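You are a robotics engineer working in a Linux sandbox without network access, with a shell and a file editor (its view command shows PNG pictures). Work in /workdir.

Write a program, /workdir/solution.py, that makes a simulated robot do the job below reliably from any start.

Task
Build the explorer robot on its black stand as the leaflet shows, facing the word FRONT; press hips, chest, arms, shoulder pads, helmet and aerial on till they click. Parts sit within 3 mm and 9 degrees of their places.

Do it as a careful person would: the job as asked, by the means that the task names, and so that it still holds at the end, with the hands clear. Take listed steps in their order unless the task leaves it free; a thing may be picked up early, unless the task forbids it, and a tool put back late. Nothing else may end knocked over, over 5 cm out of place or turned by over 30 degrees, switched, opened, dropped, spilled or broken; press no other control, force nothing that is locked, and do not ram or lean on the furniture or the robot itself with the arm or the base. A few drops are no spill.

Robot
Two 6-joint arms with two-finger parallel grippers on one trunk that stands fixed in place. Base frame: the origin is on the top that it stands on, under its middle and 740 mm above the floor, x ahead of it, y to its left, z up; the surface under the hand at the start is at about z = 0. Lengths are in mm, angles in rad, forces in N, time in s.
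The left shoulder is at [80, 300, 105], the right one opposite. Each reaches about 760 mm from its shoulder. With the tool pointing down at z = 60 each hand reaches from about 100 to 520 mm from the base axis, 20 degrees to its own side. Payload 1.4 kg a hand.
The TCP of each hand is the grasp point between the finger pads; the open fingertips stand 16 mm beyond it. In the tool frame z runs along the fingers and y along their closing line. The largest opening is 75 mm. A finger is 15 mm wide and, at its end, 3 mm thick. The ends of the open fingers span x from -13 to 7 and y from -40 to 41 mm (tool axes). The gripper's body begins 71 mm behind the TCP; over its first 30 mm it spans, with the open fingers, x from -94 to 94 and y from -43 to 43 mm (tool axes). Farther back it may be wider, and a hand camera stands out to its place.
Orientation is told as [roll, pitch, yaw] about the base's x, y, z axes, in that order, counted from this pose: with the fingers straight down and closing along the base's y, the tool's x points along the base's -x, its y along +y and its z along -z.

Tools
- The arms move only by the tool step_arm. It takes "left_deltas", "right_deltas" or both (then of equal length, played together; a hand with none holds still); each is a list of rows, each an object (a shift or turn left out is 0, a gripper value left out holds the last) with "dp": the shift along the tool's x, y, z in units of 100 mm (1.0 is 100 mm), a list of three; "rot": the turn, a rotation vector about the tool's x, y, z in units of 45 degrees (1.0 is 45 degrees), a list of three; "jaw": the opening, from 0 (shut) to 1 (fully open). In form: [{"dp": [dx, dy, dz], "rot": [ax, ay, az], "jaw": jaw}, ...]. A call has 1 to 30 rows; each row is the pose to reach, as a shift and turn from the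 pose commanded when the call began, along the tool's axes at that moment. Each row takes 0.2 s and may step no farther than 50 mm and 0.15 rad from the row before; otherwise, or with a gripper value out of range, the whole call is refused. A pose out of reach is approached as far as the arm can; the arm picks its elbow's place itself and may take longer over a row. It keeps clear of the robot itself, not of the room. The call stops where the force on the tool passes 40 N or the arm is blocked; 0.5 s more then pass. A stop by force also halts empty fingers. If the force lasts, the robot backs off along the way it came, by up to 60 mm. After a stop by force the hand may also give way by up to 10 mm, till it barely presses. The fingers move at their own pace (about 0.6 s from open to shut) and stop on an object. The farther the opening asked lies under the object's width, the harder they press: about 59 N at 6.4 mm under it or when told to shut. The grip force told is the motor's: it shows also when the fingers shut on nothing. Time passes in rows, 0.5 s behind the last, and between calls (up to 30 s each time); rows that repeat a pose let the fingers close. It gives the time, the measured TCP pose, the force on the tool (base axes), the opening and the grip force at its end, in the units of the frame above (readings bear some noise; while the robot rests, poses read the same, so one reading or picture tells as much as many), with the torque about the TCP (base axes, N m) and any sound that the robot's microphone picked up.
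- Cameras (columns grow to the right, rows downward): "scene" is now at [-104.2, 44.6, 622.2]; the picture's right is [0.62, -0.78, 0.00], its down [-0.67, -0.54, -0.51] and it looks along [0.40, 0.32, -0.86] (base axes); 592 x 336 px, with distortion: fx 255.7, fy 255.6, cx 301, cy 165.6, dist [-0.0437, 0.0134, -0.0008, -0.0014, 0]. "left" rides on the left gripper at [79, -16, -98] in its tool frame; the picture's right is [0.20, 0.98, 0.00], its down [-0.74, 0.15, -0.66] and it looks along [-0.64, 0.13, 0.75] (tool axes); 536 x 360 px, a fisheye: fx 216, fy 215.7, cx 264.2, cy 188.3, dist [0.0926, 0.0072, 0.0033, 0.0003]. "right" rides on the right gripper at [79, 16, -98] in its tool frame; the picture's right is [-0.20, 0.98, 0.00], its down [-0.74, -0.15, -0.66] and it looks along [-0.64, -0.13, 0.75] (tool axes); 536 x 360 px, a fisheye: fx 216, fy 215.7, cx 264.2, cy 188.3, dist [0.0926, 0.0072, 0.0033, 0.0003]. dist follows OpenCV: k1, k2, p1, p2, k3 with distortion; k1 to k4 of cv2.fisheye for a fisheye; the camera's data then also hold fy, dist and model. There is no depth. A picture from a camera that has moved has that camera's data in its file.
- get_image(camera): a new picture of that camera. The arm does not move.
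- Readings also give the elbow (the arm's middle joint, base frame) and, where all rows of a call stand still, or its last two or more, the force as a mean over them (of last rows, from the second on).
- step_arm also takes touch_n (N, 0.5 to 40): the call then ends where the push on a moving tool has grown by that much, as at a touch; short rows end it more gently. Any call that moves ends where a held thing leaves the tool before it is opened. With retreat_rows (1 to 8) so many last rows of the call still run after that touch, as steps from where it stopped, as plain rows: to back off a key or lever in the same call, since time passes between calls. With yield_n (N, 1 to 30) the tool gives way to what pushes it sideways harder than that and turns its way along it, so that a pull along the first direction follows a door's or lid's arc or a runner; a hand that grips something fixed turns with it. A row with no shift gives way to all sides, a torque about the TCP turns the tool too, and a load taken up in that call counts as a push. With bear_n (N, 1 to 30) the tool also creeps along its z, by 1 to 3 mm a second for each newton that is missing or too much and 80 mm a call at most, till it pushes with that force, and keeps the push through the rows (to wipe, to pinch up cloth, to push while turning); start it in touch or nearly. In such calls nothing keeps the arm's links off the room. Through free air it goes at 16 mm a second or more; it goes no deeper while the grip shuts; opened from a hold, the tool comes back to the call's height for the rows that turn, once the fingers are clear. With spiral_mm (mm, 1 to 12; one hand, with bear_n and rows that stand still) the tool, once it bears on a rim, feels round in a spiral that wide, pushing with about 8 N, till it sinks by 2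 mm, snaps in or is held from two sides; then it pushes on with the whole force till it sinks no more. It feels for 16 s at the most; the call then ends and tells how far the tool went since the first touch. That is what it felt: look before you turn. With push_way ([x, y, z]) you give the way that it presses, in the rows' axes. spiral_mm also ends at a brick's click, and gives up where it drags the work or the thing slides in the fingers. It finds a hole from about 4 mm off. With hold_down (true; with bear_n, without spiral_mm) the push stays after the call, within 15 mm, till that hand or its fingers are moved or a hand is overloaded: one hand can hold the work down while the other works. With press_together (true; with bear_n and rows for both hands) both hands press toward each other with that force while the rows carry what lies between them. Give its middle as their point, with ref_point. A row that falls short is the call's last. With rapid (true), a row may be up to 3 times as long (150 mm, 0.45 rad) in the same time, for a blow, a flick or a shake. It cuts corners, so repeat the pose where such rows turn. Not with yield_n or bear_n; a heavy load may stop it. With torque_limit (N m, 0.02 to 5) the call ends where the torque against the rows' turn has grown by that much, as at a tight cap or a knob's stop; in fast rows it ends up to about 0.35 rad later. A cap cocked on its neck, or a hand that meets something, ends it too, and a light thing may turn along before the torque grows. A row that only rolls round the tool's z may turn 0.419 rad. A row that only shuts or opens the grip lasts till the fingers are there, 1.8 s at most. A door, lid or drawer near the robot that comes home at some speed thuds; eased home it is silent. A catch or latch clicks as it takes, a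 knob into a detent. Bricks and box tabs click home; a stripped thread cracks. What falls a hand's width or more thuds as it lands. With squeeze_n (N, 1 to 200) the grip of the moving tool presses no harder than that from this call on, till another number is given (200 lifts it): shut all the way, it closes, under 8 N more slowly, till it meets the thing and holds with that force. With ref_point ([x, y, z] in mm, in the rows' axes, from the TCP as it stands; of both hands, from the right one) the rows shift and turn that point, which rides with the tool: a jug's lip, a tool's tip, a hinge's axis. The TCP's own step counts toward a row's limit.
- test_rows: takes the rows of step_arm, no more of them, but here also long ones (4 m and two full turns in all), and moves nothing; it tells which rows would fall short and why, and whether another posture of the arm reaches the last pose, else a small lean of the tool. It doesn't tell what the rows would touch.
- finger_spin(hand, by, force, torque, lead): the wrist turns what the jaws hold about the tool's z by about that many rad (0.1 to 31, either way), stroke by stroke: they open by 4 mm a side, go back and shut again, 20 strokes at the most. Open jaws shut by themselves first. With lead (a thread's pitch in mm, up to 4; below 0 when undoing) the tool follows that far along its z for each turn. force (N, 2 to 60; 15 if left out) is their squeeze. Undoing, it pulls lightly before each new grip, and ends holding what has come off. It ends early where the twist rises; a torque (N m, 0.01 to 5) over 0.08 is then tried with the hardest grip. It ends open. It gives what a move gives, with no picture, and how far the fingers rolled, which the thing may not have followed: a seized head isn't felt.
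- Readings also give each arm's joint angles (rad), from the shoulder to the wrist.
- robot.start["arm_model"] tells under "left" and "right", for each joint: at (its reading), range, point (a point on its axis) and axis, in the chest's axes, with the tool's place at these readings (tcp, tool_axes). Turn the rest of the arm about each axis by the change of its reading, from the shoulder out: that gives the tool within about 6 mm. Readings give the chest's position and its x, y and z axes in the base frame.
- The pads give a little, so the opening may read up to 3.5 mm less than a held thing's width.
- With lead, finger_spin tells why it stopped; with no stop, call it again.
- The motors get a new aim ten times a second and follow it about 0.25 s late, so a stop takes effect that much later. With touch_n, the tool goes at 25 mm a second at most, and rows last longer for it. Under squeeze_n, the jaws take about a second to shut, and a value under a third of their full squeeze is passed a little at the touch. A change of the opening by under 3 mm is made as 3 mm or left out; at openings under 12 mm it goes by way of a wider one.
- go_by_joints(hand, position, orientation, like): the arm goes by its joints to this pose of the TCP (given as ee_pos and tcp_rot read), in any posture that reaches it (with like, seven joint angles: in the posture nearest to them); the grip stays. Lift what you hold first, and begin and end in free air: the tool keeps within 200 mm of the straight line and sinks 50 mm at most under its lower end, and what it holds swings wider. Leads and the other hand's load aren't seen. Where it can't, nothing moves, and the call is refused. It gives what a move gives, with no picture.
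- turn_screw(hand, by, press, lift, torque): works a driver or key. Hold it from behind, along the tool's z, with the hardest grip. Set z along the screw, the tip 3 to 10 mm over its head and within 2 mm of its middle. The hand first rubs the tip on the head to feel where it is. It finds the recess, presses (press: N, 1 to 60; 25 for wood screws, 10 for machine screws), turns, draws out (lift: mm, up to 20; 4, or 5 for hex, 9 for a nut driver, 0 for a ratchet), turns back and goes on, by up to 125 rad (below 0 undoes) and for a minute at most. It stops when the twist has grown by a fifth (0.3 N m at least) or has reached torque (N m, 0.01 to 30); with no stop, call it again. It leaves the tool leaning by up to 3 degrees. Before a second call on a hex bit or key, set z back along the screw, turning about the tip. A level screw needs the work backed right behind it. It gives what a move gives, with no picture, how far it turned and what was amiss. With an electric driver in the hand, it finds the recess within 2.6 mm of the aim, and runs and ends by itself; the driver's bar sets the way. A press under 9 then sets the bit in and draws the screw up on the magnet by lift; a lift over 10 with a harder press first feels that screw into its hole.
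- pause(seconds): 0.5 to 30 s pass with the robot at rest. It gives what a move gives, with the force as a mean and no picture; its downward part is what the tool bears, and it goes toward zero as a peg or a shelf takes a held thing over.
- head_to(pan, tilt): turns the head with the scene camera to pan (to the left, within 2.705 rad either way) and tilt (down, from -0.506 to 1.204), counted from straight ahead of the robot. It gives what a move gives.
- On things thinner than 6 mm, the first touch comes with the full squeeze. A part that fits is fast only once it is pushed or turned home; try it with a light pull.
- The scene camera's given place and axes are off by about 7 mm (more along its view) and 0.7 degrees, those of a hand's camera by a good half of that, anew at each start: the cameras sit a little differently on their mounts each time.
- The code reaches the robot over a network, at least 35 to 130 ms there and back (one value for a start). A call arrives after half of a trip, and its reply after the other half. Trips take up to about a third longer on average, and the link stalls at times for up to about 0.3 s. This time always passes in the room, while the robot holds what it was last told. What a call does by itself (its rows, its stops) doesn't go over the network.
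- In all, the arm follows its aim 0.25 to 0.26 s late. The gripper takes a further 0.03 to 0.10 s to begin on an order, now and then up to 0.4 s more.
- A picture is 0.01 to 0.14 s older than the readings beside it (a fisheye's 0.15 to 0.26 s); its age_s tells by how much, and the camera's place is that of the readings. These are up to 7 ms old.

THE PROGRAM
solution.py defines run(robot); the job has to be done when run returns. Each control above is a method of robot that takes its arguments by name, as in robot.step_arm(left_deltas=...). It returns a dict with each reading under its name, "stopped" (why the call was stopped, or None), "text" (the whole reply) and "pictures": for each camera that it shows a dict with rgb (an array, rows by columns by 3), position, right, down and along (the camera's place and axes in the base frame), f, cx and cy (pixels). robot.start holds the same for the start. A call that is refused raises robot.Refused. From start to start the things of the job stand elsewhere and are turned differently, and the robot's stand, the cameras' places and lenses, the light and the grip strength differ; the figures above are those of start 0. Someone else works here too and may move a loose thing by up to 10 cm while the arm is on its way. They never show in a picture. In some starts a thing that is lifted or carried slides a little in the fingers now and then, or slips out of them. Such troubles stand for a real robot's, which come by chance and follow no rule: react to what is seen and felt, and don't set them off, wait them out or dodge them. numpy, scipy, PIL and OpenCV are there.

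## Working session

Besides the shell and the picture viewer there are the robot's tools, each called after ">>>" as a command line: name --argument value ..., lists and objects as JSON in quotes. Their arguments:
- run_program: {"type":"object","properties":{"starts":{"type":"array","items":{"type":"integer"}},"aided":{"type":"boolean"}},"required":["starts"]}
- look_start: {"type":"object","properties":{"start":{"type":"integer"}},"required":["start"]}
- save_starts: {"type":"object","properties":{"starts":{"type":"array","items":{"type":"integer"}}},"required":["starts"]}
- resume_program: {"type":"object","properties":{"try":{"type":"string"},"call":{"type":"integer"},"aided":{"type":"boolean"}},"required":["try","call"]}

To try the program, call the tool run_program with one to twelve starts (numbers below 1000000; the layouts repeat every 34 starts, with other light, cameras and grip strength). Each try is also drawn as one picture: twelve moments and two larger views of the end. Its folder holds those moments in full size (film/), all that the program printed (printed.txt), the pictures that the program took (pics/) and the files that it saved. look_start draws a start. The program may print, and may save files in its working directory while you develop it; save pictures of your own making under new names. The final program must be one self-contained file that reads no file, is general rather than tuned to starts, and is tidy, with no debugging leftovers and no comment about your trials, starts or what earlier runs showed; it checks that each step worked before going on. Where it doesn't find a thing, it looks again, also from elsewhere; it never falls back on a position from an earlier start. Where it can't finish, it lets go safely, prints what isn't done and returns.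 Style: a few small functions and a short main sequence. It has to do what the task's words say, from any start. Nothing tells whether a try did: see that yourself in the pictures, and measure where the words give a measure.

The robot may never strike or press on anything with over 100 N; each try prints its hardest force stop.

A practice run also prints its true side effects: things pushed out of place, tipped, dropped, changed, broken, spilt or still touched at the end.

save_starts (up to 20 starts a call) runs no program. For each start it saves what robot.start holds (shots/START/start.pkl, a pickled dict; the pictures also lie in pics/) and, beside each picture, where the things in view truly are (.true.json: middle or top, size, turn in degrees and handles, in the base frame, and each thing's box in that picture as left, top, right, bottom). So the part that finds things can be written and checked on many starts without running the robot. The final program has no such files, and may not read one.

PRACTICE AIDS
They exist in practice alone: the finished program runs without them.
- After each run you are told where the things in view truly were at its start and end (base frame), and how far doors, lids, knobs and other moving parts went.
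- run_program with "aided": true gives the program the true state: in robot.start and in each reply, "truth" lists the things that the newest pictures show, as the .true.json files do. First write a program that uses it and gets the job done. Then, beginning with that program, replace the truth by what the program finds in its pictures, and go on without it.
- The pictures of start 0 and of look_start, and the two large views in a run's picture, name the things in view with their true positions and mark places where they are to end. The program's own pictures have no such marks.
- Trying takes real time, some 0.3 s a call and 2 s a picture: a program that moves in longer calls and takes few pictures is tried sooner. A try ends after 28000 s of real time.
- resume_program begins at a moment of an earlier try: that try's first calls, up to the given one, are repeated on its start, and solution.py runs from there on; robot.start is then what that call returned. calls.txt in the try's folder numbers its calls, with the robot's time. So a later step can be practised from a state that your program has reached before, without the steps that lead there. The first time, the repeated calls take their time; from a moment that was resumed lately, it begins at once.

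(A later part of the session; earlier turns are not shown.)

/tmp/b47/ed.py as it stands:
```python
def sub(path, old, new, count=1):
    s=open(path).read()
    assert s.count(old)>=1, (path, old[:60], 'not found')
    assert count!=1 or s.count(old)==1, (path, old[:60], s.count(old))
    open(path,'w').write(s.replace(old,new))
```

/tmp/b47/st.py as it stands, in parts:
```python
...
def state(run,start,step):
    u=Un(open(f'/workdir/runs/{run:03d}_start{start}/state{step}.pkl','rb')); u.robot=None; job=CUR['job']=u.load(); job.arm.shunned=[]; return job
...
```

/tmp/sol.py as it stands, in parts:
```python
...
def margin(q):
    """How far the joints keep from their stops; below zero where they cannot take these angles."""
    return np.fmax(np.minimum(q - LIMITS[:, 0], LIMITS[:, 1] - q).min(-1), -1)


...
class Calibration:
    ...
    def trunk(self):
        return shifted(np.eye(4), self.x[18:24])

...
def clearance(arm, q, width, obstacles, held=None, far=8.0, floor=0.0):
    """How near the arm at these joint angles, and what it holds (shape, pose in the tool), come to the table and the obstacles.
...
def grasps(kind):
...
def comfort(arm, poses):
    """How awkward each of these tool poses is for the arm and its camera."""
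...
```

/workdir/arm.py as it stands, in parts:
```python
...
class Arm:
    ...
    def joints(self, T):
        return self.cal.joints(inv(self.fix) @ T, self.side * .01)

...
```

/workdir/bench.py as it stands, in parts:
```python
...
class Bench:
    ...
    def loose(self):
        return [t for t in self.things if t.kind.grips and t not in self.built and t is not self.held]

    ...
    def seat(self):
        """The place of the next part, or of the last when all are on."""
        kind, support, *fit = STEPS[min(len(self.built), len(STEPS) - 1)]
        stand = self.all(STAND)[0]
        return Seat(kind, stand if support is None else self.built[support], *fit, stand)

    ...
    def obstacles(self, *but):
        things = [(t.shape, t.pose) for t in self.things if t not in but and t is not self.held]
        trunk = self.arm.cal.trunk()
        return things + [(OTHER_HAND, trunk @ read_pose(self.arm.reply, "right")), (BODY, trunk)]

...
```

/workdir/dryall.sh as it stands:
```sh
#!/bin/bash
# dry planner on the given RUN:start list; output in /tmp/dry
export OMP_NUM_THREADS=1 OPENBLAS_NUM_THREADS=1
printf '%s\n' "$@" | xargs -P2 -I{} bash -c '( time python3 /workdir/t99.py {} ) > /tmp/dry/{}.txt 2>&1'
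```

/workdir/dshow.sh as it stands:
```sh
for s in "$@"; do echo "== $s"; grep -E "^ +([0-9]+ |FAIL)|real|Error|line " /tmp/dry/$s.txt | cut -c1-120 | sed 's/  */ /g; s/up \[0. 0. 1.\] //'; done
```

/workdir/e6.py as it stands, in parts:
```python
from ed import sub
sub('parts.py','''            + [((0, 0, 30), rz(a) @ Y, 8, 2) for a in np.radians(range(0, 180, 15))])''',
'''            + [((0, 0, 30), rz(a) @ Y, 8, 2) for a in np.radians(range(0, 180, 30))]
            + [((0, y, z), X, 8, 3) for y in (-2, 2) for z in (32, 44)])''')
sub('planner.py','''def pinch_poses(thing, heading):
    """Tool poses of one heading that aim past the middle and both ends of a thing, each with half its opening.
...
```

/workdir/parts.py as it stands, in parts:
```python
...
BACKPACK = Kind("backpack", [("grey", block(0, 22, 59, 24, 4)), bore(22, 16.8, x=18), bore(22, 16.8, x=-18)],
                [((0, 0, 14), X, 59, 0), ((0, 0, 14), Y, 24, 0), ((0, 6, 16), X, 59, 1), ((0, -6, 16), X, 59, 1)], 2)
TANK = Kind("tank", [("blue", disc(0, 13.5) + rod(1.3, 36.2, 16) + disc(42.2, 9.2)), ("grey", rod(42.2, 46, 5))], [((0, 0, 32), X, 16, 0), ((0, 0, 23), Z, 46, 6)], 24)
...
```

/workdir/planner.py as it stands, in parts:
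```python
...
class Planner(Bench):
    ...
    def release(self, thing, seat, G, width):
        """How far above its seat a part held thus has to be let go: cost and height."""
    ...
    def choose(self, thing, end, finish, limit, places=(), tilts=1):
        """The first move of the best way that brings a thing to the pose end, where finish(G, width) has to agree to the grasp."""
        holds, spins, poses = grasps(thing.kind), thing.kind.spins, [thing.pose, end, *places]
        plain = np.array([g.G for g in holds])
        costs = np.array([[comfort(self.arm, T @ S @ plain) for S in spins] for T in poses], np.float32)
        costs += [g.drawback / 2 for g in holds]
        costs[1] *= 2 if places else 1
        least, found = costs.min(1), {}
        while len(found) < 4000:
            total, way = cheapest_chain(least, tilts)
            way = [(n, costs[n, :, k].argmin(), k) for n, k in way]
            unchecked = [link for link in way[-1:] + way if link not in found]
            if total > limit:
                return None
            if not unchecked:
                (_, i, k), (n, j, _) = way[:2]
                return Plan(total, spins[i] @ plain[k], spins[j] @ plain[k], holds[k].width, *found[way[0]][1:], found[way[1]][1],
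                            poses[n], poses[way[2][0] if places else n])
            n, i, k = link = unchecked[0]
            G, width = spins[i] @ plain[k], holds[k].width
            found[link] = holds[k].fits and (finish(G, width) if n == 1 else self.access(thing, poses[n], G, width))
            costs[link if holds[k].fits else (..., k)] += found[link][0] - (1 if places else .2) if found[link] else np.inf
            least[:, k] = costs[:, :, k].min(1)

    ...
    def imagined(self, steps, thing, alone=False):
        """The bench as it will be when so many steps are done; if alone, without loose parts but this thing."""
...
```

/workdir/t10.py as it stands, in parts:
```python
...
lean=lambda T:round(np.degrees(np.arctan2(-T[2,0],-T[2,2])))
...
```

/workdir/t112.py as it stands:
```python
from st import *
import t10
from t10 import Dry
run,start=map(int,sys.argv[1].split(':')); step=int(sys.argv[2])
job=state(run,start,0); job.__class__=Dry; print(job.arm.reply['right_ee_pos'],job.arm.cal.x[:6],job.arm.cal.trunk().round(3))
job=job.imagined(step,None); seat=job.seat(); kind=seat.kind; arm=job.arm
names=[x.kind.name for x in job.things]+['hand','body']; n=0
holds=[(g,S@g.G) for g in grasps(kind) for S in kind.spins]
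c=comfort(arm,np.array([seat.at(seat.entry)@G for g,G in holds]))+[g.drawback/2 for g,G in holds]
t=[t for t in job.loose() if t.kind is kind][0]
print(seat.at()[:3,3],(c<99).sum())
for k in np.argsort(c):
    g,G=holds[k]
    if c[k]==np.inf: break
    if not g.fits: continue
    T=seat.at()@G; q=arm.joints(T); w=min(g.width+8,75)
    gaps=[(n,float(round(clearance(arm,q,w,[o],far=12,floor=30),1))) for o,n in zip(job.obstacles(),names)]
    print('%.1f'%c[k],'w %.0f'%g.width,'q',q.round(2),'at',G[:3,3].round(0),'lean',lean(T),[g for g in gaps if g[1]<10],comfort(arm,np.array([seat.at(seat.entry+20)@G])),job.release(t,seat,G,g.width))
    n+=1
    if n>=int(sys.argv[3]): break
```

```bash
cd /workdir; export OMP_NUM_THREADS=1; python3 t112.py 57:30 13 40 2>&1 | cut -c1-220; cat t10.py; cat calib.py
```

```text
[298.8, -240.8, 125.7] [ 0.003  0.004 -0.003 -0.12  -0.004  0.002] [[  1.      0.005  -0.007 -24.922]
 [ -0.005   1.      0.001   2.873]
 [  0.007  -0.001   1.     -0.042]
 [  0.      0.      0.      1.   ]]
[460.736 223.814 160.5  ] 338
0.4 w 59 q [ 0.08  0.3   1.34  1.12  1.19 -0.59] at [ 0. -2. 18.] lean 36 [('chest', 0.2), ('right arm', 1.7), ('left arm', 1.7), ('shoulder pad', -5.2), ('shoulder pad', -5.1)] [0.529] None
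0.4 w 59 q [ 0.08  0.3   1.34  1.12  1.19 -0.59] at [-0. -2. 18.] lean 36 [('chest', 0.2), ('right arm', 1.7), ('left arm', 1.7), ('shoulder pad', -5.2), ('shoulder pad', -5.1)] [0.529] None
0.5 w 59 q [ 0.06  0.24  1.44  1.02  1.14 -0.58] at [ 0. -2. 18.] lean 40 [('chest', -2.7), ('right arm', -0.1), ('left arm', -0.1), ('shoulder pad', -5.4), ('shoulder pad', -5.2)] [0.382] None
0.5 w 59 q [ 0.06  0.24  1.44  1.02  1.14 -0.58] at [-0. -2. 18.] lean 40 [('chest', -2.7), ('right arm', -0.1), ('left arm', -0.1), ('shoulder pad', -5.4), ('shoulder pad', -5.2)] [0.382] None
0.7 w 59 q [ 0.09  0.31  1.31  1.12  1.19 -0.58] at [ 0.  4. 18.] lean 36 [('chest', 4.9), ('right arm', 5.8), ('left arm', 5.8), ('shoulder pad', -3.8), ('shoulder pad', -3.8)] [0.575] None
0.7 w 59 q [ 0.09  0.31  1.31  1.12  1.19 -0.58] at [ 0.  4. 18.] lean 36 [('chest', 4.9), ('right arm', 5.8), ('left arm', 5.8), ('shoulder pad', -3.8), ('shoulder pad', -3.8)] [0.575] None
0.7 w 59 q [ 0.08  0.29  1.34  1.13  1.19 -0.59] at [ 0. -5. 20.] lean 36 [('chest', -0.7), ('right arm', 1.4), ('left arm', 1.4), ('shoulder pad', -5.2), ('shoulder pad', -5.1)] [0.629] None
0.7 w 59 q [ 0.08  0.29  1.34  1.13  1.19 -0.59] at [-0. -5. 20.] lean 36 [('chest', -0.7), ('right arm', 1.4), ('left arm', 1.4), ('shoulder pad', -5.2), ('shoulder pad', -5.1)] [0.629] None
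0.7 w 59 q [ 0.07  0.28  1.36  1.12  1.18 -0.6 ] at [ 0. -8. 18.] lean 36 [('chest', -4.4), ('right arm', -2.2), ('left arm', -2.2), ('shoulder pad', -5.2), ('shoulder pad', -5.1)] [0.522] None
0.7 w 59 q [ 0.07  0.28  1.36  1.12  1.18 -0.6 ] at [-0. -8. 18.] lean 36 [('chest', -4.4), ('right arm', -2.2), ('left arm', -2.2), ('shoulder pad', -5.2), ('shoulder pad', -5.1)] [0.522] None
0.7 w 59 q [ 0.04  0.19  1.53  0.92  1.09 -0.57] at [-0. -2. 17.] lean 44 [('chest', -5.6), ('right arm', -1.6), ('left arm', -1.7), ('shoulder pad', -5.3), ('shoulder pad', -5.2)] [0.617] None
0.7 w 59 q [ 0.04  0.19  1.53  0.92  1.09 -0.57] at [ 0. -2. 17.] lean 44 [('chest', -5.6), ('right arm', -1.6), ('left arm', -1.7), ('shoulder pad', -5.3), ('shoulder pad', -5.2)] [0.617] None
0.7 w 59 q [ 0.1   0.36  1.24  1.22  1.24 -0.59] at [ 0. -2. 18.] lean 32 [('chest', 2.9), ('right arm', 2.8), ('left arm', 2.8), ('shoulder pad', -5.2), ('shoulder pad', -5.1)] [1.546] None
0.7 w 59 q [ 0.1   0.36  1.24  1.22  1.24 -0.59] at [-0. -2. 18.] lean 32 [('chest', 2.9), ('right arm', 2.8), ('left arm', 2.8), ('shoulder pad', -5.2), ('shoulder pad', -5.1)] [1.546] None
0.9 w 59 q [ 0.07  0.26  1.41  1.02  1.15 -0.57] at [ 0.  4. 18.] lean 40 [('chest', 2.1), ('right arm', 4.0), ('left arm', 3.9), ('shoulder pad', -5.8), ('shoulder pad', -5.7)] [0.378] None
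0.9 w 59 q [ 0.07  0.26  1.41  1.02  1.15 -0.57] at [ 0.  4. 18.] lean 40 [('chest', 2.1), ('right arm', 4.0), ('left arm', 3.9), ('shoulder pad', -5.8), ('shoulder pad', -5.7)] [0.378] None
0.9 w 59 q [ 0.06  0.23  1.44  1.03  1.14 -0.59] at [ 0. -5. 20.] lean 40 [('chest', -3.5), ('right arm', -0.6), ('left arm', -0.6), ('shoulder pad', -5.2), ('shoulder pad', -5.1)] [0.385] None
0.9 w 59 q [ 0.06  0.23  1.44  1.03  1.14 -0.59] at [-0. -5. 20.] lean 40 [('chest', -3.5), ('right arm', -0.6), ('left arm', -0.6), ('shoulder pad', -5.2), ('shoulder pad', -5.1)] [0.385] None
0.9 w 59 q [ 0.05  0.22  1.46  1.02  1.13 -0.59] at [ 0. -8. 18.] lean 40 [('chest', -5.1), ('right arm', -2.6), ('left arm', -2.7), ('shoulder pad', -5.4), ('shoulder pad', -5.2)] [0.387] None
0.9 w 59 q [ 0.05  0.22  1.46  1.02  1.13 -0.59] at [-0. -8. 18.] lean 40 [('chest', -5.1), ('right arm', -2.6), ('left arm', -2.7), ('shoulder pad', -5.4), ('shoulder pad', -5.2)] [0.387] None
1.0 w 59 q [ 0.03  0.14  1.62  0.81  1.04 -0.56] at [ 0. -2. 17.] lean 48 [('chest', -6.8), ('right arm', -2.2), ('left arm', -2.2), ('shoulder pad', -5.5), ('shoulder pad', -5.4)] [0.931] None
1.0 w 59 q [ 0.03  0.14  1.62  0.81  1.04 -0.56] at [-0. -2. 17.] lean 48 [('chest', -6.8), ('right arm', -2.2), ('left arm', -2.2), ('shoulder pad', -5.5), ('shoulder pad', -5.4)] [0.931] None
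1.0 w 59 q [ 0.09  0.34  1.26  1.22  1.23 -0.6 ] at [ 0. -8. 19.] lean 32 [('chest', -1.9), ('right arm', -0.5), ('left arm', -0.6), ('shoulder pad', -5.2), ('shoulder pad', -5.1)] [1.504] None
1.0 w 59 q [ 0.09  0.34  1.26  1.22  1.23 -0.6 ] at [-0. -8. 19.] lean 32 [('chest', -1.9), ('right arm', -0.5), ('left arm', -0.6), ('shoulder pad', -5.2), ('shoulder pad', -5.1)] [1.504] None
1.1 w 59 q [ 0.06  0.21  1.51  0.92  1.1  -0.56] at [ 0.  4. 18.] lean 44 [('chest', -1.0), ('right arm', 2.0), ('left arm', 2.0), ('shoulder pad', -5.8), ('shoulder pad', -5.7)] [0.613] None
1.1 w 59 q [ 0.06  0.21  1.51  0.92  1.1  -0.56] at [ 0.  4. 18.] lean 44 [('chest', -1.0), ('right arm', 2.0), ('left arm', 2.0), ('shoulder pad', -5.8), ('shoulder pad', -5.7)] [0.613] None
1.1 w 59 q [ 0.04  0.18  1.53  0.93  1.09 -0.58] at [ 0. -6. 20.] lean 44 [('chest', -5.4), ('right arm', -2.4), ('left arm', -2.4), ('shoulder pad', -5.4), ('shoulder pad', -5.2)] [0.62] None
1.1 w 59 q [ 0.04  0.18  1.53  0.93  1.09 -0.58] at [-0. -6. 20.] lean 44 [('chest', -5.4), ('right arm', -2.4), ('left arm', -2.4), ('shoulder pad', -5.4), ('shoulder pad', -5.2)] [0.62] None
1.1 w 59 q [ 0.03  0.17  1.55  0.92  1.09 -0.58] at [ 0. -8. 18.] lean 44 [('chest', -6.2), ('right arm', -2.6), ('left arm', -2.7), ('shoulder pad', -5.4), ('shoulder pad', -5.2)] [0.622] None
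1.1 w 59 q [ 0.03  0.17  1.55  0.92  1.09 -0.58] at [-0. -8. 18.] lean 44 [('chest', -6.2), ('right arm', -2.6), ('left arm', -2.7), ('shoulder pad', -5.4), ('shoulder pad', -5.2)] [0.622] None
1.1 w 59 q [ 0.11  0.38  1.21  1.23  1.24 -0.58] at [ 0.  4. 19.] lean 32 [('chest', 5.9), ('right arm', 7.6), ('left arm', 7.6), ('shoulder pad', -1.4), ('shoulder pad', -1.4)] [1.623] None
1.1 w 59 q [ 0.11  0.38  1.21  1.23  1.24 -0.58] at [ 0.  4. 19.] lean 32 [('chest', 5.9), ('right arm', 7.6), ('left arm', 7.6), ('shoulder pad', -1.4), ('shoulder pad', -1.4)] [1.623] None
1.2 w 59 q [ 0.1   0.35  1.23  1.23  1.23 -0.6 ] at [ 0. -4. 21.] lean 32 [('chest', 2.1), ('right arm', 3.5), ('left arm', 3.4), ('shoulder pad', -5.1), ('shoulder pad', -5.0)] [1.648] None
1.2 w 59 q [ 0.1   0.35  1.23  1.23  1.23 -0.6 ] at [-0. -4. 21.] lean 32 [('chest', 2.1), ('right arm', 3.5), ('left arm', 3.4), ('shoulder pad', -5.1), ('shoulder pad', -5.0)] [1.648] None
1.2 w 59 q [ 0.09  0.31  1.3   1.14  1.19 -0.58] at [ 0.  1. 22.] lean 36 [('chest', 5.2), ('right arm', 5.4), ('left arm', 5.3), ('shoulder pad', -3.6), ('shoulder pad', -3.6)] [0.754] None
1.2 w 59 q [ 0.09  0.31  1.3   1.14  1.19 -0.58] at [ 0.  1. 22.] lean 36 [('chest', 5.2), ('right arm', 5.4), ('left arm', 5.3), ('shoulder pad', -3.6), ('shoulder pad', -3.6)] [0.754] None
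1.2 w 59 q [ 0.07  0.27  1.35  1.14  1.18 -0.6 ] at [  0. -11.  22.] lean 36 [('chest', -3.3), ('right arm', -1.4), ('left arm', -1.4), ('shoulder pad', -5.7), ('shoulder pad', -5.9)] [0.704] None
1.2 w 59 q [ 0.07  0.27  1.35  1.14  1.18 -0.6 ] at [ -0. -11.  22.] lean 36 [('chest', -3.3), ('right arm', -1.4), ('left arm', -1.4), ('shoulder pad', -5.7), ('shoulder pad', -5.9)] [0.704] None
1.4 w 59 q [ 0.07  0.25  1.41  1.04  1.14 -0.58] at [ 0.  1. 22.] lean 40 [('chest', 2.3), ('right arm', 3.5), ('left arm', 3.5), ('shoulder pad', -5.2), ('shoulder pad', -5.1)] [0.38] None
1.4 w 59 q [ 0.07  0.25  1.41  1.04  1.14 -0.58] at [ 0.  1. 22.] lean 40 [('chest', 2.3), ('right arm', 3.5), ('left arm', 3.5), ('shoulder pad', -5.2), ('shoulder pad', -5.1)] [0.38] None
from off import *
import glob
lean=lambda T:round(np.degrees(np.arctan2(-T[2,0],-T[2,2])))
class Dry(Job):
    def move(s,thing,goal,rest):
        p=s.plan_move(thing,goal); print('  ',len(s.built),'move',thing.kind.name,goal[:2,3].round(),'up',goal[2,:3].round(1),'cost %.1f'%p.cost,'w',p.width,'lean',lean(thing.pose@p.first),lean(goal@p.last)); thing.pose=rest
    def drag(s,thing):
        p=s.pinch(thing,25)
        print('  ',len(s.built),'drag',thing.kind.name,'r %.0f'%s.radius(thing),'cost %.1f tilt %.2f w %.0f'%(p.cost,(thing.pose@p.first)[2,1],p.width),'tip z %.0f'%apply(thing.pose@p.first,[1,0,14.7])[2]); thing.pose=thing.pose@p.last@inv(p.first)
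    def nudge(s,start,end,goal):
        print('  ',len(s.built),'nudge',apply(inv(s.all(LEAFLET)[0].pose)@start,FINGERTIP).round(),'lean',lean(start)); s.nudged=True; s.all(LEAFLET)[0].pose=goal
    def mount(s,thing,seat):
        b=s.plan_mount(thing,seat); T=seat.at()@b.last
        if b.cost>8 or V: print('  ',len(s.built),seat.kind.name,'cost %.1f'%b.cost,'w',b.width,'lean',lean(T),'at',b.last[:3,3].round(),'rel',b.ending,'yaw',round(np.degrees(np.arctan2(T[1,1],T[0,1]))-90))
        if thing.kind is FLAG:
            seat=next(w for w in seat.turned(3) if s.release(thing,w,b.last,b.width)); thing.pose=seat.at()
            print('     flag turn %.0f'%np.degrees(seat.yaw),'rel %.0f'%np.degrees(np.arctan2(b.last[0,1],b.last[1,1])),'cost %.1f'%b.cost,b.last[:3,3].round())
            if abs(seat.yaw)>.09: return
        thing.pose=seat.at(); s.built.append(thing)
def dry(n):
    f=f'/workdir/dry{n}.pkl'
    if not os.path.exists(f):
        arm,pics=load_survey(n); job=Job.__new__(Job); job.arm=arm; job.things=[]; job.built=[]; job.held=None; job.dice=np.random.default_rng(0)
        job.take_stock(arm.calibrate(pics),False); Pk(open(f,'wb')).dump(job)
    job=Un(open(f,'rb')).load(); job.__class__=Dry; job.arm.reply={'right_tcp_rot':[0,0,0],'right_ee_pos':[299,-241,126]}; job.arm.shunned=[]; return job
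V='-v' in sys.argv
if __name__=='__main__':
  for n in [int(a) for a in sys.argv[1:] if a!='-v']:
    job=dry(n); print('start',n); t0=time.time()
    for step in range(20):
        try: job.build()
        except Trouble as e: print('  FAIL',step,repr(e)); break
    print('  t %.0f'%(time.time()-t0),flush=True)
from cam import *

class Calibration:
    """Where an arm's tool and camera truly are, learnt from the mat's grid.

    Unknowns, six of each: joint offsets, joint play, give under gravity, place of the trunk, camera mount."""
    SPREAD = np.array([.035] * 6 + [.003, .001, .001, .002, .001, .001] + [1e-5, .006, .004, .006, .008, 1e-5]
                      + [60, 60, 3, .005, .008, .15] + [4] * 3 + [.005] * 3)

    def __init__(self, mount):
        self.mount0 = mount
        self.x = np.zeros(30); self.x[[13, 15, 16, 22]] = .006, .005, .01, -.017; self.cov = np.diag(self.SPREAD ** 2)
        self.prior = np.diag(self.SPREAD ** -2.0); self.pull = self.prior @ self.x
        self.seen = []

    def terms(self, q, push):
        load = weight_lever(q) / [1, 300, 300, 100, 100, 100]
        return np.hstack([np.eye(6), np.diag(np.tanh(push / .004)), np.diag(load)])

    def trunk(self):
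        return shifted(np.eye(4), self.x[18:24])

    def mount(self):
        return shifted(self.mount0, self.x[24:])

    def tool(self, q, push=np.zeros(6)):
        return self.trunk() @ fk(q + self.terms(q, push) @ self.x[:18])

    def joints(self, T, push=np.zeros(6)):
        q = ik(inv(self.trunk()) @ T)
        return q - self.terms(q, push) @ self.x[:18]

    def camera(self, q, B):
        T, points, axes = chain(q + B @ self.x[:18])
        C = T @ self.mount()
        J = np.zeros((6, 30))
        J[:, :18] = np.vstack([np.cross(axes, C[:3, 3] - points).T, axes.T]) @ B
        J[:, 18:24] = np.eye(6); J[:3, 21:24] = np.cross(np.eye(3), C[:3, 3]).T
        J[:3, 24:27] = J[3:, 27:] = T[:3, :3]
        return self.trunk() @ C, J

    def pin_mount(self, mount):
        """Takes in where the camera sees the point between the fingers."""
        A = np.zeros((3, 30)); A[:, 24:27] = np.eye(3); A[:, 27:] = np.cross(self.mount0[:3, 3], np.eye(3)).T
        self.prior += A.T @ A / .15 ** 2; self.pull += A.T @ A[:, 24:] @ difference(mount, self.mount0) / .15 ** 2
        self.solve()

    def learn(self, q, push, C, cov):
        self.seen = self.seen[-79:] + [(q, self.terms(q, push), C, np.linalg.inv(cov + NOISE))]
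        self.solve()

    def solve(self):
        for _ in range(2):
            H, g = self.prior.copy(), self.pull - self.prior @ self.x
            for q, B, C, W in self.seen:
                model, J = self.camera(q, B)
                e = difference(C, model)
                W = W / (1 + e @ W @ e / 25)
                H += J.T @ W @ J; g += J.T @ W @ e
            self.cov = np.linalg.inv(H); self.x = self.x + self.cov @ g

NOISE = np.diag(np.array([.6] * 3 + [.003] * 3) ** 2)

def grid_pose(pic, C, mat):
    """The camera's pose by the mat's grid, to within whole squares, and its covariance; None where too little of it shows."""
    out = gridpose(pic, inv(mat) @ C)
    if out is None or out[2] < 200 or out[2] < .66 * out[3]:
        return None
    A = np.kron(np.eye(2), mat[:3, :3])
    return mat @ out[0], A @ np.linalg.inv(out[1] + np.diag([.01] * 3 + [100] * 3)) @ A.T * 4

def unwrap(cal, pic, mat):
    """Picks the grid's square by the calibration: the pose, its misfit, and by how much the next square is worse."""
    C, J = cal.camera(pic.q, cal.terms(pic.q, pic.push))
    T, cov = pic.grid
    W = np.linalg.inv(J @ cal.cov @ J.T + NOISE + cov)
    near = np.rint(mat[:3, :2].T @ (C - T)[:3, 3] / GRID)
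    poses = [pose(p=mat[:3, :2] @ (near + [i, j]) * GRID) @ T for i in (-1, 0, 1) for j in (-1, 0, 1)]
    misfit = np.array([difference(U, C) @ W @ difference(U, C) for U in poses])
    return poses[misfit.argmin()], misfit.min(), np.sort(misfit)[1] - misfit.min()

def find_mat(pic, C):
    """A frame on the mat's grid, fixed so that the camera of this picture stands where it is thought to."""
    r, m, w, uv = ridges(pic)
    lines = np.cross(m @ C[:3, :3].T, [0, 0, 1])
    frame = pose(rz(np.angle(np.minimum(w, .015) @ np.exp(4j * np.arctan2(lines[:, 1], lines[:, 0]))) / 4), (0, 0, .4))
    guess = inv(frame) @ C
    T = gridpose(pic, guess)[0]
    return pose(p=C[:3, 3] * [1, 1, 0]) @ pose(rz(-difference(T, guess)[5])) @ pose(p=-(frame @ T)[:3, 3] * [1, 1, 0]) @ frame
```

```bash
cd /workdir; export OMP_NUM_THREADS=1; cat > t113.py <<'EOF'
from st import *
import t10, plan
from t10 import Dry, lean
run,start=map(int,sys.argv[1].split(':')); step=int(sys.argv[2])
job=state(run,start,0); job.__class__=Dry
if os.environ.get('OFF'):
    d=float(os.environ['OFF'])-job.arm.cal.x[3]; job.arm.cal.x[3]+=d; job.arm.cal.x[18]+=300*d
job=job.imagined(step,None); seat=job.seat(); kind=seat.kind; arm=job.arm
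if len(sys.argv)>4: kind.grips=eval(sys.argv[4]); grasps.cache_clear()
names=[x.kind.name for x in job.things]+['hand','body']; n=0
holds=[(g,g.G) for g in grasps(kind)]
c=comfort(arm,np.array([seat.at(0)@G for g,G in holds]))+[g.drawback/2 for g,G in holds]
t=[t for t in job.loose() if t.kind is kind][0]
for k in np.argsort(c):
    g,G=holds[k]
    if c[k]==np.inf: break
    if not g.fits: continue
    gaps=[min(clearance(arm,arm.joints(seat.at(h)@G),w,job.obstacles(t),far=12) for w in (g.width,g.width+8)) for h in (0,4,8)]
    if max(gaps)<.5: continue
    print('%.1f'%c[k],'w %.0f'%g.width,'at',G[:3,3].round(0),'lean',lean(seat.at()@G),np.round(gaps,1),'margins',np.round([margin(ik(inv(arm.cal.trunk())@seat.at(h)@G)-arm.cal.x[:6]) for h in (0,seat.entry,seat.entry+10)],2),job.release(t,seat,G,g.width))
    n+=1
    if n>=int(sys.argv[3]): break
EOF
python3 t113.py 57:30 13 25; echo; python3 t113.py 57:30 13 25 "[((0,9,18),X,59,4),((0,7,20),X,59,4)]"; grep -n "FINGER\b\|FINGERTIP" shapes.py fit.py scene.py | head; sed -n 85,113p shapes.py
```

```text
0.6 w 59 at [ 0.  4. 19.] lean 32 [-1.4  0.8  2.9] margins [0.31 0.25 0.2 ] None
0.7 w 59 at [ 0.  4. 18.] lean 36 [-3.8 -1.4  1.1] margins [0.41 0.36 0.31] None
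1.2 w 59 at [ 0.  1. 22.] lean 36 [-3.6 -1.2  1.2] margins [0.4  0.34 0.29] None
1.2 w 59 at [ 0.  2. 23.] lean 32 [-1.2  1.   3.5] margins [0.29 0.23 0.18] None
1.6 w 59 at [ 0.  5. 19.] lean 28 [1.  3.  4.9] margins [0.2  0.14 0.09] None
2.3 w 59 at [ 0.  2. 23.] lean 28 [1.1 3.1 5.1] margins [0.19 0.12 0.07] None
2.3 w 59 at [ 0. -1. 18.] lean 24 [-2.2 -0.4  1.7] margins [ 0.11  0.04 -0.02] None
2.8 w 59 at [ 0. -3. 21.] lean 24 [-2.2 -0.7  1.5] margins [ 0.09  0.03 -0.03] None
2.8 w 59 at [ 0.  5. 19.] lean 24 [3.3 4.7 6.8] margins [ 0.09  0.02 -0.04] None
3.2 w 59 at [ 0. -1. 25.] lean 36 [-3.5 -1.   1.3] margins [0.38 0.33 0.28] None
3.3 w 59 at [ 0. -0. 26.] lean 32 [-1.   1.4  3.7] margins [0.28 0.22 0.17] None
3.5 w 59 at [ 0.  3. 23.] lean 24 [3.3 5.2 7. ] margins [ 0.07  0.   -0.06] None
4.4 w 59 at [ 0.  1. 26.] lean 28 [1.3 3.8 5.8] margins [0.17 0.11 0.05] None
4.9 w 59 at [ 0. -5. 25.] lean 24 [-2.3 -0.1  2. ] margins [ 0.08  0.01 -0.05] None

2.2 w 59 at [ 0.  7. 21.] lean 32 [2.2 4.2 6.3] margins [0.3  0.24 0.19] (np.float64(3.81536653969985), 0)
2.2 w 59 at [ 0.  7. 20.] lean 36 [-0.2  2.2  4.4] margins [0.4  0.35 0.3 ] (np.float64(4.042522623844557), 4)
2.2 w 59 at [ 0.  5. 22.] lean 36 [-0.6  1.9  4. ] margins [0.39 0.34 0.29] (np.float64(4.3856833524745396), 4)
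2.2 w 59 at [ 0.  5. 23.] lean 32 [1.6 3.7 6. ] margins [0.29 0.23 0.18] (np.float64(4.354569333898969), 0)
2.4 w 59 at [ 0.  7. 20.] lean 40 [-3.2 -0.5  2.2] margins [0.5  0.45 0.41] None
2.4 w 59 at [ 0.  5. 22.] lean 40 [-3.3 -0.6  2. ] margins [0.5  0.44 0.4 ] None
2.7 w 59 at [ 0.  4. 24.] lean 36 [-0.   2.4  4.5] margins [0.39 0.33 0.28] (np.float64(3.9065047007836124), 4)
2.7 w 59 at [ 0.  2. 26.] lean 36 [-0.4  1.9  4.3] margins [0.38 0.32 0.28] (np.float64(4.345130962924582), 4)
2.8 w 59 at [ 0.  5. 25.] lean 32 [2.4 4.5 6.8] margins [0.28 0.22 0.17] (np.float64(3.639850497730075), 0)
2.9 w 59 at [ 0.  4. 24.] lean 40 [-3.  -0.3  2.3] margins [0.49 0.44 0.39] None
2.9 w 59 at [ 0.  2. 26.] lean 40 [-3.1 -0.5  2.2] margins [0.48 0.43 0.38] None
2.9 w 59 at [ 0.  3. 27.] lean 32 [1.8 4.1 6.6] margins [0.27 0.21 0.16] (np.float64(4.188458193715119), 0)
3.2 w 59 at [ 0.  8. 21.] lean 28 [4.6 6.1 8.5] margins [0.19 0.13 0.07] None
3.3 w 59 at [ 0.  6. 23.] lean 28 [3.8 5.7 7.8] margins [0.18 0.12 0.06] None
3.9 w 59 at [ 0.  5. 25.] lean 28 [4.5 6.7 8.7] margins [0.17 0.11 0.05] None
4.0 w 59 at [ 0.  3. 27.] lean 28 [4. 6. 8.] margins [0.16 0.1  0.04] None
4.5 w 59 at [ 0.  8. 21.] lean 24 [ 6.1  8.3 10.4] margins [ 0.08  0.   -0.06] None
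4.5 w 59 at [ 0.  6. 23.] lean 24 [5.5 7.6 9.5] margins [ 0.07 -0.   -0.07] None
4.7 w 59 at [ 0.  2. 27.] lean 36 [0.1 2.5 4.9] margins [0.37 0.32 0.27] (np.float64(3.8007234837285546), 4)
4.7 w 59 at [ 0.  0. 29.] lean 36 [-0.2  2.   4.7] margins [0.37 0.31 0.26] (np.float64(4.237959115181696), 4)
4.9 w 59 at [ 0.  2. 27.] lean 40 [-2.9 -0.2  2.2] margins [0.48 0.42 0.38] None
4.9 w 59 at [ 0. -0. 29.] lean 40 [-3.  -0.3  2.3] margins [0.47 0.42 0.37] None
5.0 w 59 at [ 0.  3. 28.] lean 32 [2.5 4.7 7.2] margins [0.27 0.21 0.16] (np.float64(3.5159296112513356), 0)
5.0 w 59 at [ 0.  1. 30.] lean 32 [2.2 4.5 6.7] margins [0.26 0.2  0.15] (np.float64(3.8162767389163124), 0)
6.1 w 59 at [ 0.  4. 28.] lean 28 [4.9 6.9 8.9] margins [0.16 0.09 0.04] None
shapes.py:88:FINGER = [(14.7, -3.8, 6.3, .1, 2.6), (8.7, -11, 6.1, .3, 3.8), (-6.3, -23.3, 6, .6, 5.9), (-23.3, -33.7, 8.6, .5, 9.1),
shapes.py:91:FINGERTIP = np.array([1, 0, 14.7])
shapes.py:94:    cuts = [[[(x, s * (width / 2 + gap + t), z) for x in (a, b) for t in (0, thick)] for z, a, b, gap, thick in FINGER] for s in (-1, 1)]
        local = (points - T[:3, 3]) @ T[:3, :3]
        return np.maximum.reduceat(local @ self.planes[:, :3].T + self.planes[:, 3], self.first, -1).min(-1)

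FINGER = [(14.7, -3.8, 6.3, .1, 2.6), (8.7, -11, 6.1, .3, 3.8), (-6.3, -23.3, 6, .6, 5.9), (-23.3, -33.7, 8.6, .5, 9.1),
          (-46.3, -51, 9.4, 1.1, 17.4), (-63, -56, 11, 1, 24)]

FINGERTIP = np.array([1, 0, 14.7])

def finger_solids(width, count):
    cuts = [[[(x, s * (width / 2 + gap + t), z) for x in (a, b) for t in (0, thick)] for z, a, b, gap, thick in FINGER] for s in (-1, 1)]
    return [("any", c[k] + c[k + 1]) for c in cuts for k in range(count)]

@lru_cache(200)
def gripper(width, spare=0):
    """The fingers at an opening, and the body behind them with room to spare round it, in the tool frame."""
    return Shape(*finger_solids(width, 5), ("any", block(-100, spare - 63, 106 + 2 * spare, max(86, width + 50) + 2 * spare, x=-41)))

@lru_cache(2)
def wrist(spare):
    """The camera, its bracket and the hand's motor."""
    return Shape(("any", apply(LENS, np.array(block(-24 - spare, 3 + spare, 24 + 2 * spare, 24 + 2 * spare)))),
                 ("any", block(-135 - spare, spare - 100, 76 + 2 * spare, 30 + 2 * spare, x=34, y=-16)), ("any", rod(-200, -100, 78 + 2 * spare, x=-44)))

LENS = pose(np.array([[.203, -.738, -.643], [.979, .153, .133], [0, -.657, .754]]), (79, -16, -98))
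WRIST = wrist(0)
OTHER_HAND = Shape(*[(paint, np.array(points) * [1, -1, 1]) for paint, points in gripper(75).solids + WRIST.solids])
BODY = Shape(*[("any", solid) for solid in (
    rod(0, 60, 132, x=60, y=300), rod(60, 165, 148, x=60, y=300), block(0, 4, 76, 216, x=50, y=300),
    rod(0, 165, 180, x=60, y=-300), block(0, 4, 130, 260, x=50, y=-300), rod(0, 600, 120, x=-12, y=-8))])
```

```bash
cd /workdir; python3 - <<'EOF'
from ed import sub
sub('parts.py','((0, 6, 16), X, 59, 1), ((0, -6, 16), X, 59, 1)]','((0, 6, 16), X, 59, 1), ((0, 9, 18), X, 59, 4)]')
sub('planner.py','''            costs[link if holds[k].fits else (..., k)] += found[link][0] - (1 if places else .2) if found[link] else np.inf
''','''            extra = (found[link][0] - (1 if places else .2)) * (2 if places and n == 1 else 1) if found[link] else np.inf
            costs[link if holds[k].fits else (..., k)] += extra
''')
EOF
./dryall.sh 57:30 57:32; OFF=-0.13 ./dryall.sh 54:21 52:9
```

```text
(no output)
```

```bash
cd /workdir; cat /tmp/dry/57:30.txt | tail -5; ls -la dryall.sh; head -c 300 /tmp/dry/54:21.txt
```

```text
     flag turn 0 rel -150 cost 4.5 [ 2. -1. 78.]

real	0m44.311s
user	0m43.461s
sys	0m0.267s
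-rwxr-xr-x 1 agent agent 227 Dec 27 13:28 dryall.sh
stand [413.858 240.981   0.   ] (np.float64(-6.784871855481678), np.float64(401.88042865572197))
   stand [414. 241.   0.] up [ 0. -0.  1.] yaw -136 az/r -6 401
   leaflet [589.  62.  -0.] up [-0. -0.  1.] yaw -130 az/r -21 624
   boot [242. 277.   0.] up [-0. -0.  1.] yaw -154 az/r -3 225
   boot [
```

```bash
cd /workdir; bash dshow.sh 57:30 57:32 54:21 52:9
```

```text
== 57:30
 6 move helmet [283. 426.] cost 4.4 w 32 lean 40 40
 6 drag aerial r 700 cost 3.6 tilt 0.69 w 4 tip z 17
 6 drag aerial r 617 cost 1.8 tilt -0.14 w 5 tip z 13
 6 move aerial [316. 560.] cost 2.2 w 16 lean 32 32
 9 move right arm [461. 423.] cost 1.2 w 18 lean 48 48
 10 move left arm [418. 415.] cost 1.4 w 35 lean 28 28
 10 left arm cost 9.3 w 18 lean 56 at [25. 0. 66.] rel 0 yaw 45
 12 move shoulder pad [311. 316.] cost 3.6 w 28 lean 24 24
 12 shoulder pad cost 21.5 w 20 lean 36 at [-0. -7. 21.] rel 0 yaw -45
 13 backpack cost 8.2 w 59 lean 32 at [ 0. 7. 21.] rel 0 yaw -45
 17 aerial cost 14.8 w 47.8 lean 44 at [-0. -2. 27.] rel 0 yaw -45
real	0m44.311s
== 57:32
 1 move boot [288. 437.] cost 4.8 w 28 lean 8 8
 6 nudge [-190. -103. 25.] lean 40
 8 move chest [341. 484.] cost 5.0 w 38 lean 48 48
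 8 drag aerial r 760 cost 9.9 tilt 0.80 w 5 tip z 20
 8 drag aerial r 691 cost 2.9 tilt -0.63 w 4 tip z 18
 8 move aerial [342. 375.] cost 7.6 w 16 lean 44 44
 9 move right arm [431. 500.] cost 3.1 w 18 lean 52 52
 9 drag helmet r 691 cost 6.1 tilt -0.17 w 34 tip z 14
 9 move helmet [235. 499.] cost 1.5 w 32 lean 36 36
 10 move left arm [415. 559.] cost 3.7 w 18 lean 12 12
 12 shoulder pad cost 8.9 w 28 lean 44 at [ 2. -0. 17.] rel 0 yaw 48
 13 move backpack [402. 507.] cost 0.8 w 24 lean 32 32
 17 aerial cost 10.6 w 16 lean 52 at [ 6. -0. 19.] rel 0 yaw 48
real	0m50.656s
== 54:21
 FAIL 3 Trouble('the shin cannot be brought to its place')
 6 move helmet [221. 484.] cost 6.7 w 32 lean 36 36
 6 nudge [-130. -103. 25.] lean 40
 9 drag aerial r 727 cost 9.7 tilt -0.79 w 4 tip z 22
 9 move aerial [357. 466.] cost 4.1 w 16 lean 40 40
 10 move left arm [311. 299.] cost 1.0 w 35 lean 28 28
 10 left arm cost 8.9 w 18 lean 52 at [25. 0. 67.] rel 0 yaw 44
 11 shoulder pad cost 8.6 w 28 lean 44 at [ 2. -0. 17.] rel 0 yaw 44
 12 move shoulder pad [254. 308.] cost 1.9 w 20 lean 24 24
 12 shoulder pad cost 9.8 w 28 lean 48 at [ 6. -0. 17.] rel 0 yaw 44
 13 backpack cost 8.3 w 59 lean 32 at [ 0. 7. 21.] rel 0 yaw -46
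 17 aerial cost 10.8 w 16 lean 52 at [ 6. -0. 19.] rel 0 yaw 44
real	0m58.621s
== 52:9
 3 drag shin r 517 cost 3.9 tilt -0.10 w 37 tip z 26
 6 move chest [262. 285.] cost 2.9 w 38 lean 40 40
 6 drag aerial r 752 cost 16.2 tilt 0.91 w 8 tip z 21
 6 drag aerial r 630 cost 1.2 tilt 0.00 w 47 tip z 12
 6 move aerial [306. 585.] cost 1.4 w 16 lean 28 28
 7 move waist [335. 415.] cost 1.8 w 26 lean 20 20
 10 move left arm [326. 401.] cost 0.9 w 35 lean 28 28
 10 left arm cost 8.7 w 18 lean 52 at [25. 0. 67.] rel 0 yaw 47
 11 shoulder pad cost 9.1 w 28 lean 44 at [ 2. -0. 17.] rel 0 yaw 47
 12 move shoulder pad [335. 415.] cost 3.7 w 28 lean 24 24
 12 shoulder pad cost 9.0 w 28 lean 48 at [ 6. -0. 17.] rel 0 yaw 47
 13 backpack cost 8.2 w 59 lean 36 at [ 0. 7. 20.] rel 4 yaw -43
 FAIL 16 Trouble('the helmet cannot be brought to its place')
 17 aerial cost 10.8 w 16 lean 52 at [ 6. -0. 19.] rel 0 yaw 47
real	0m50.456s
```

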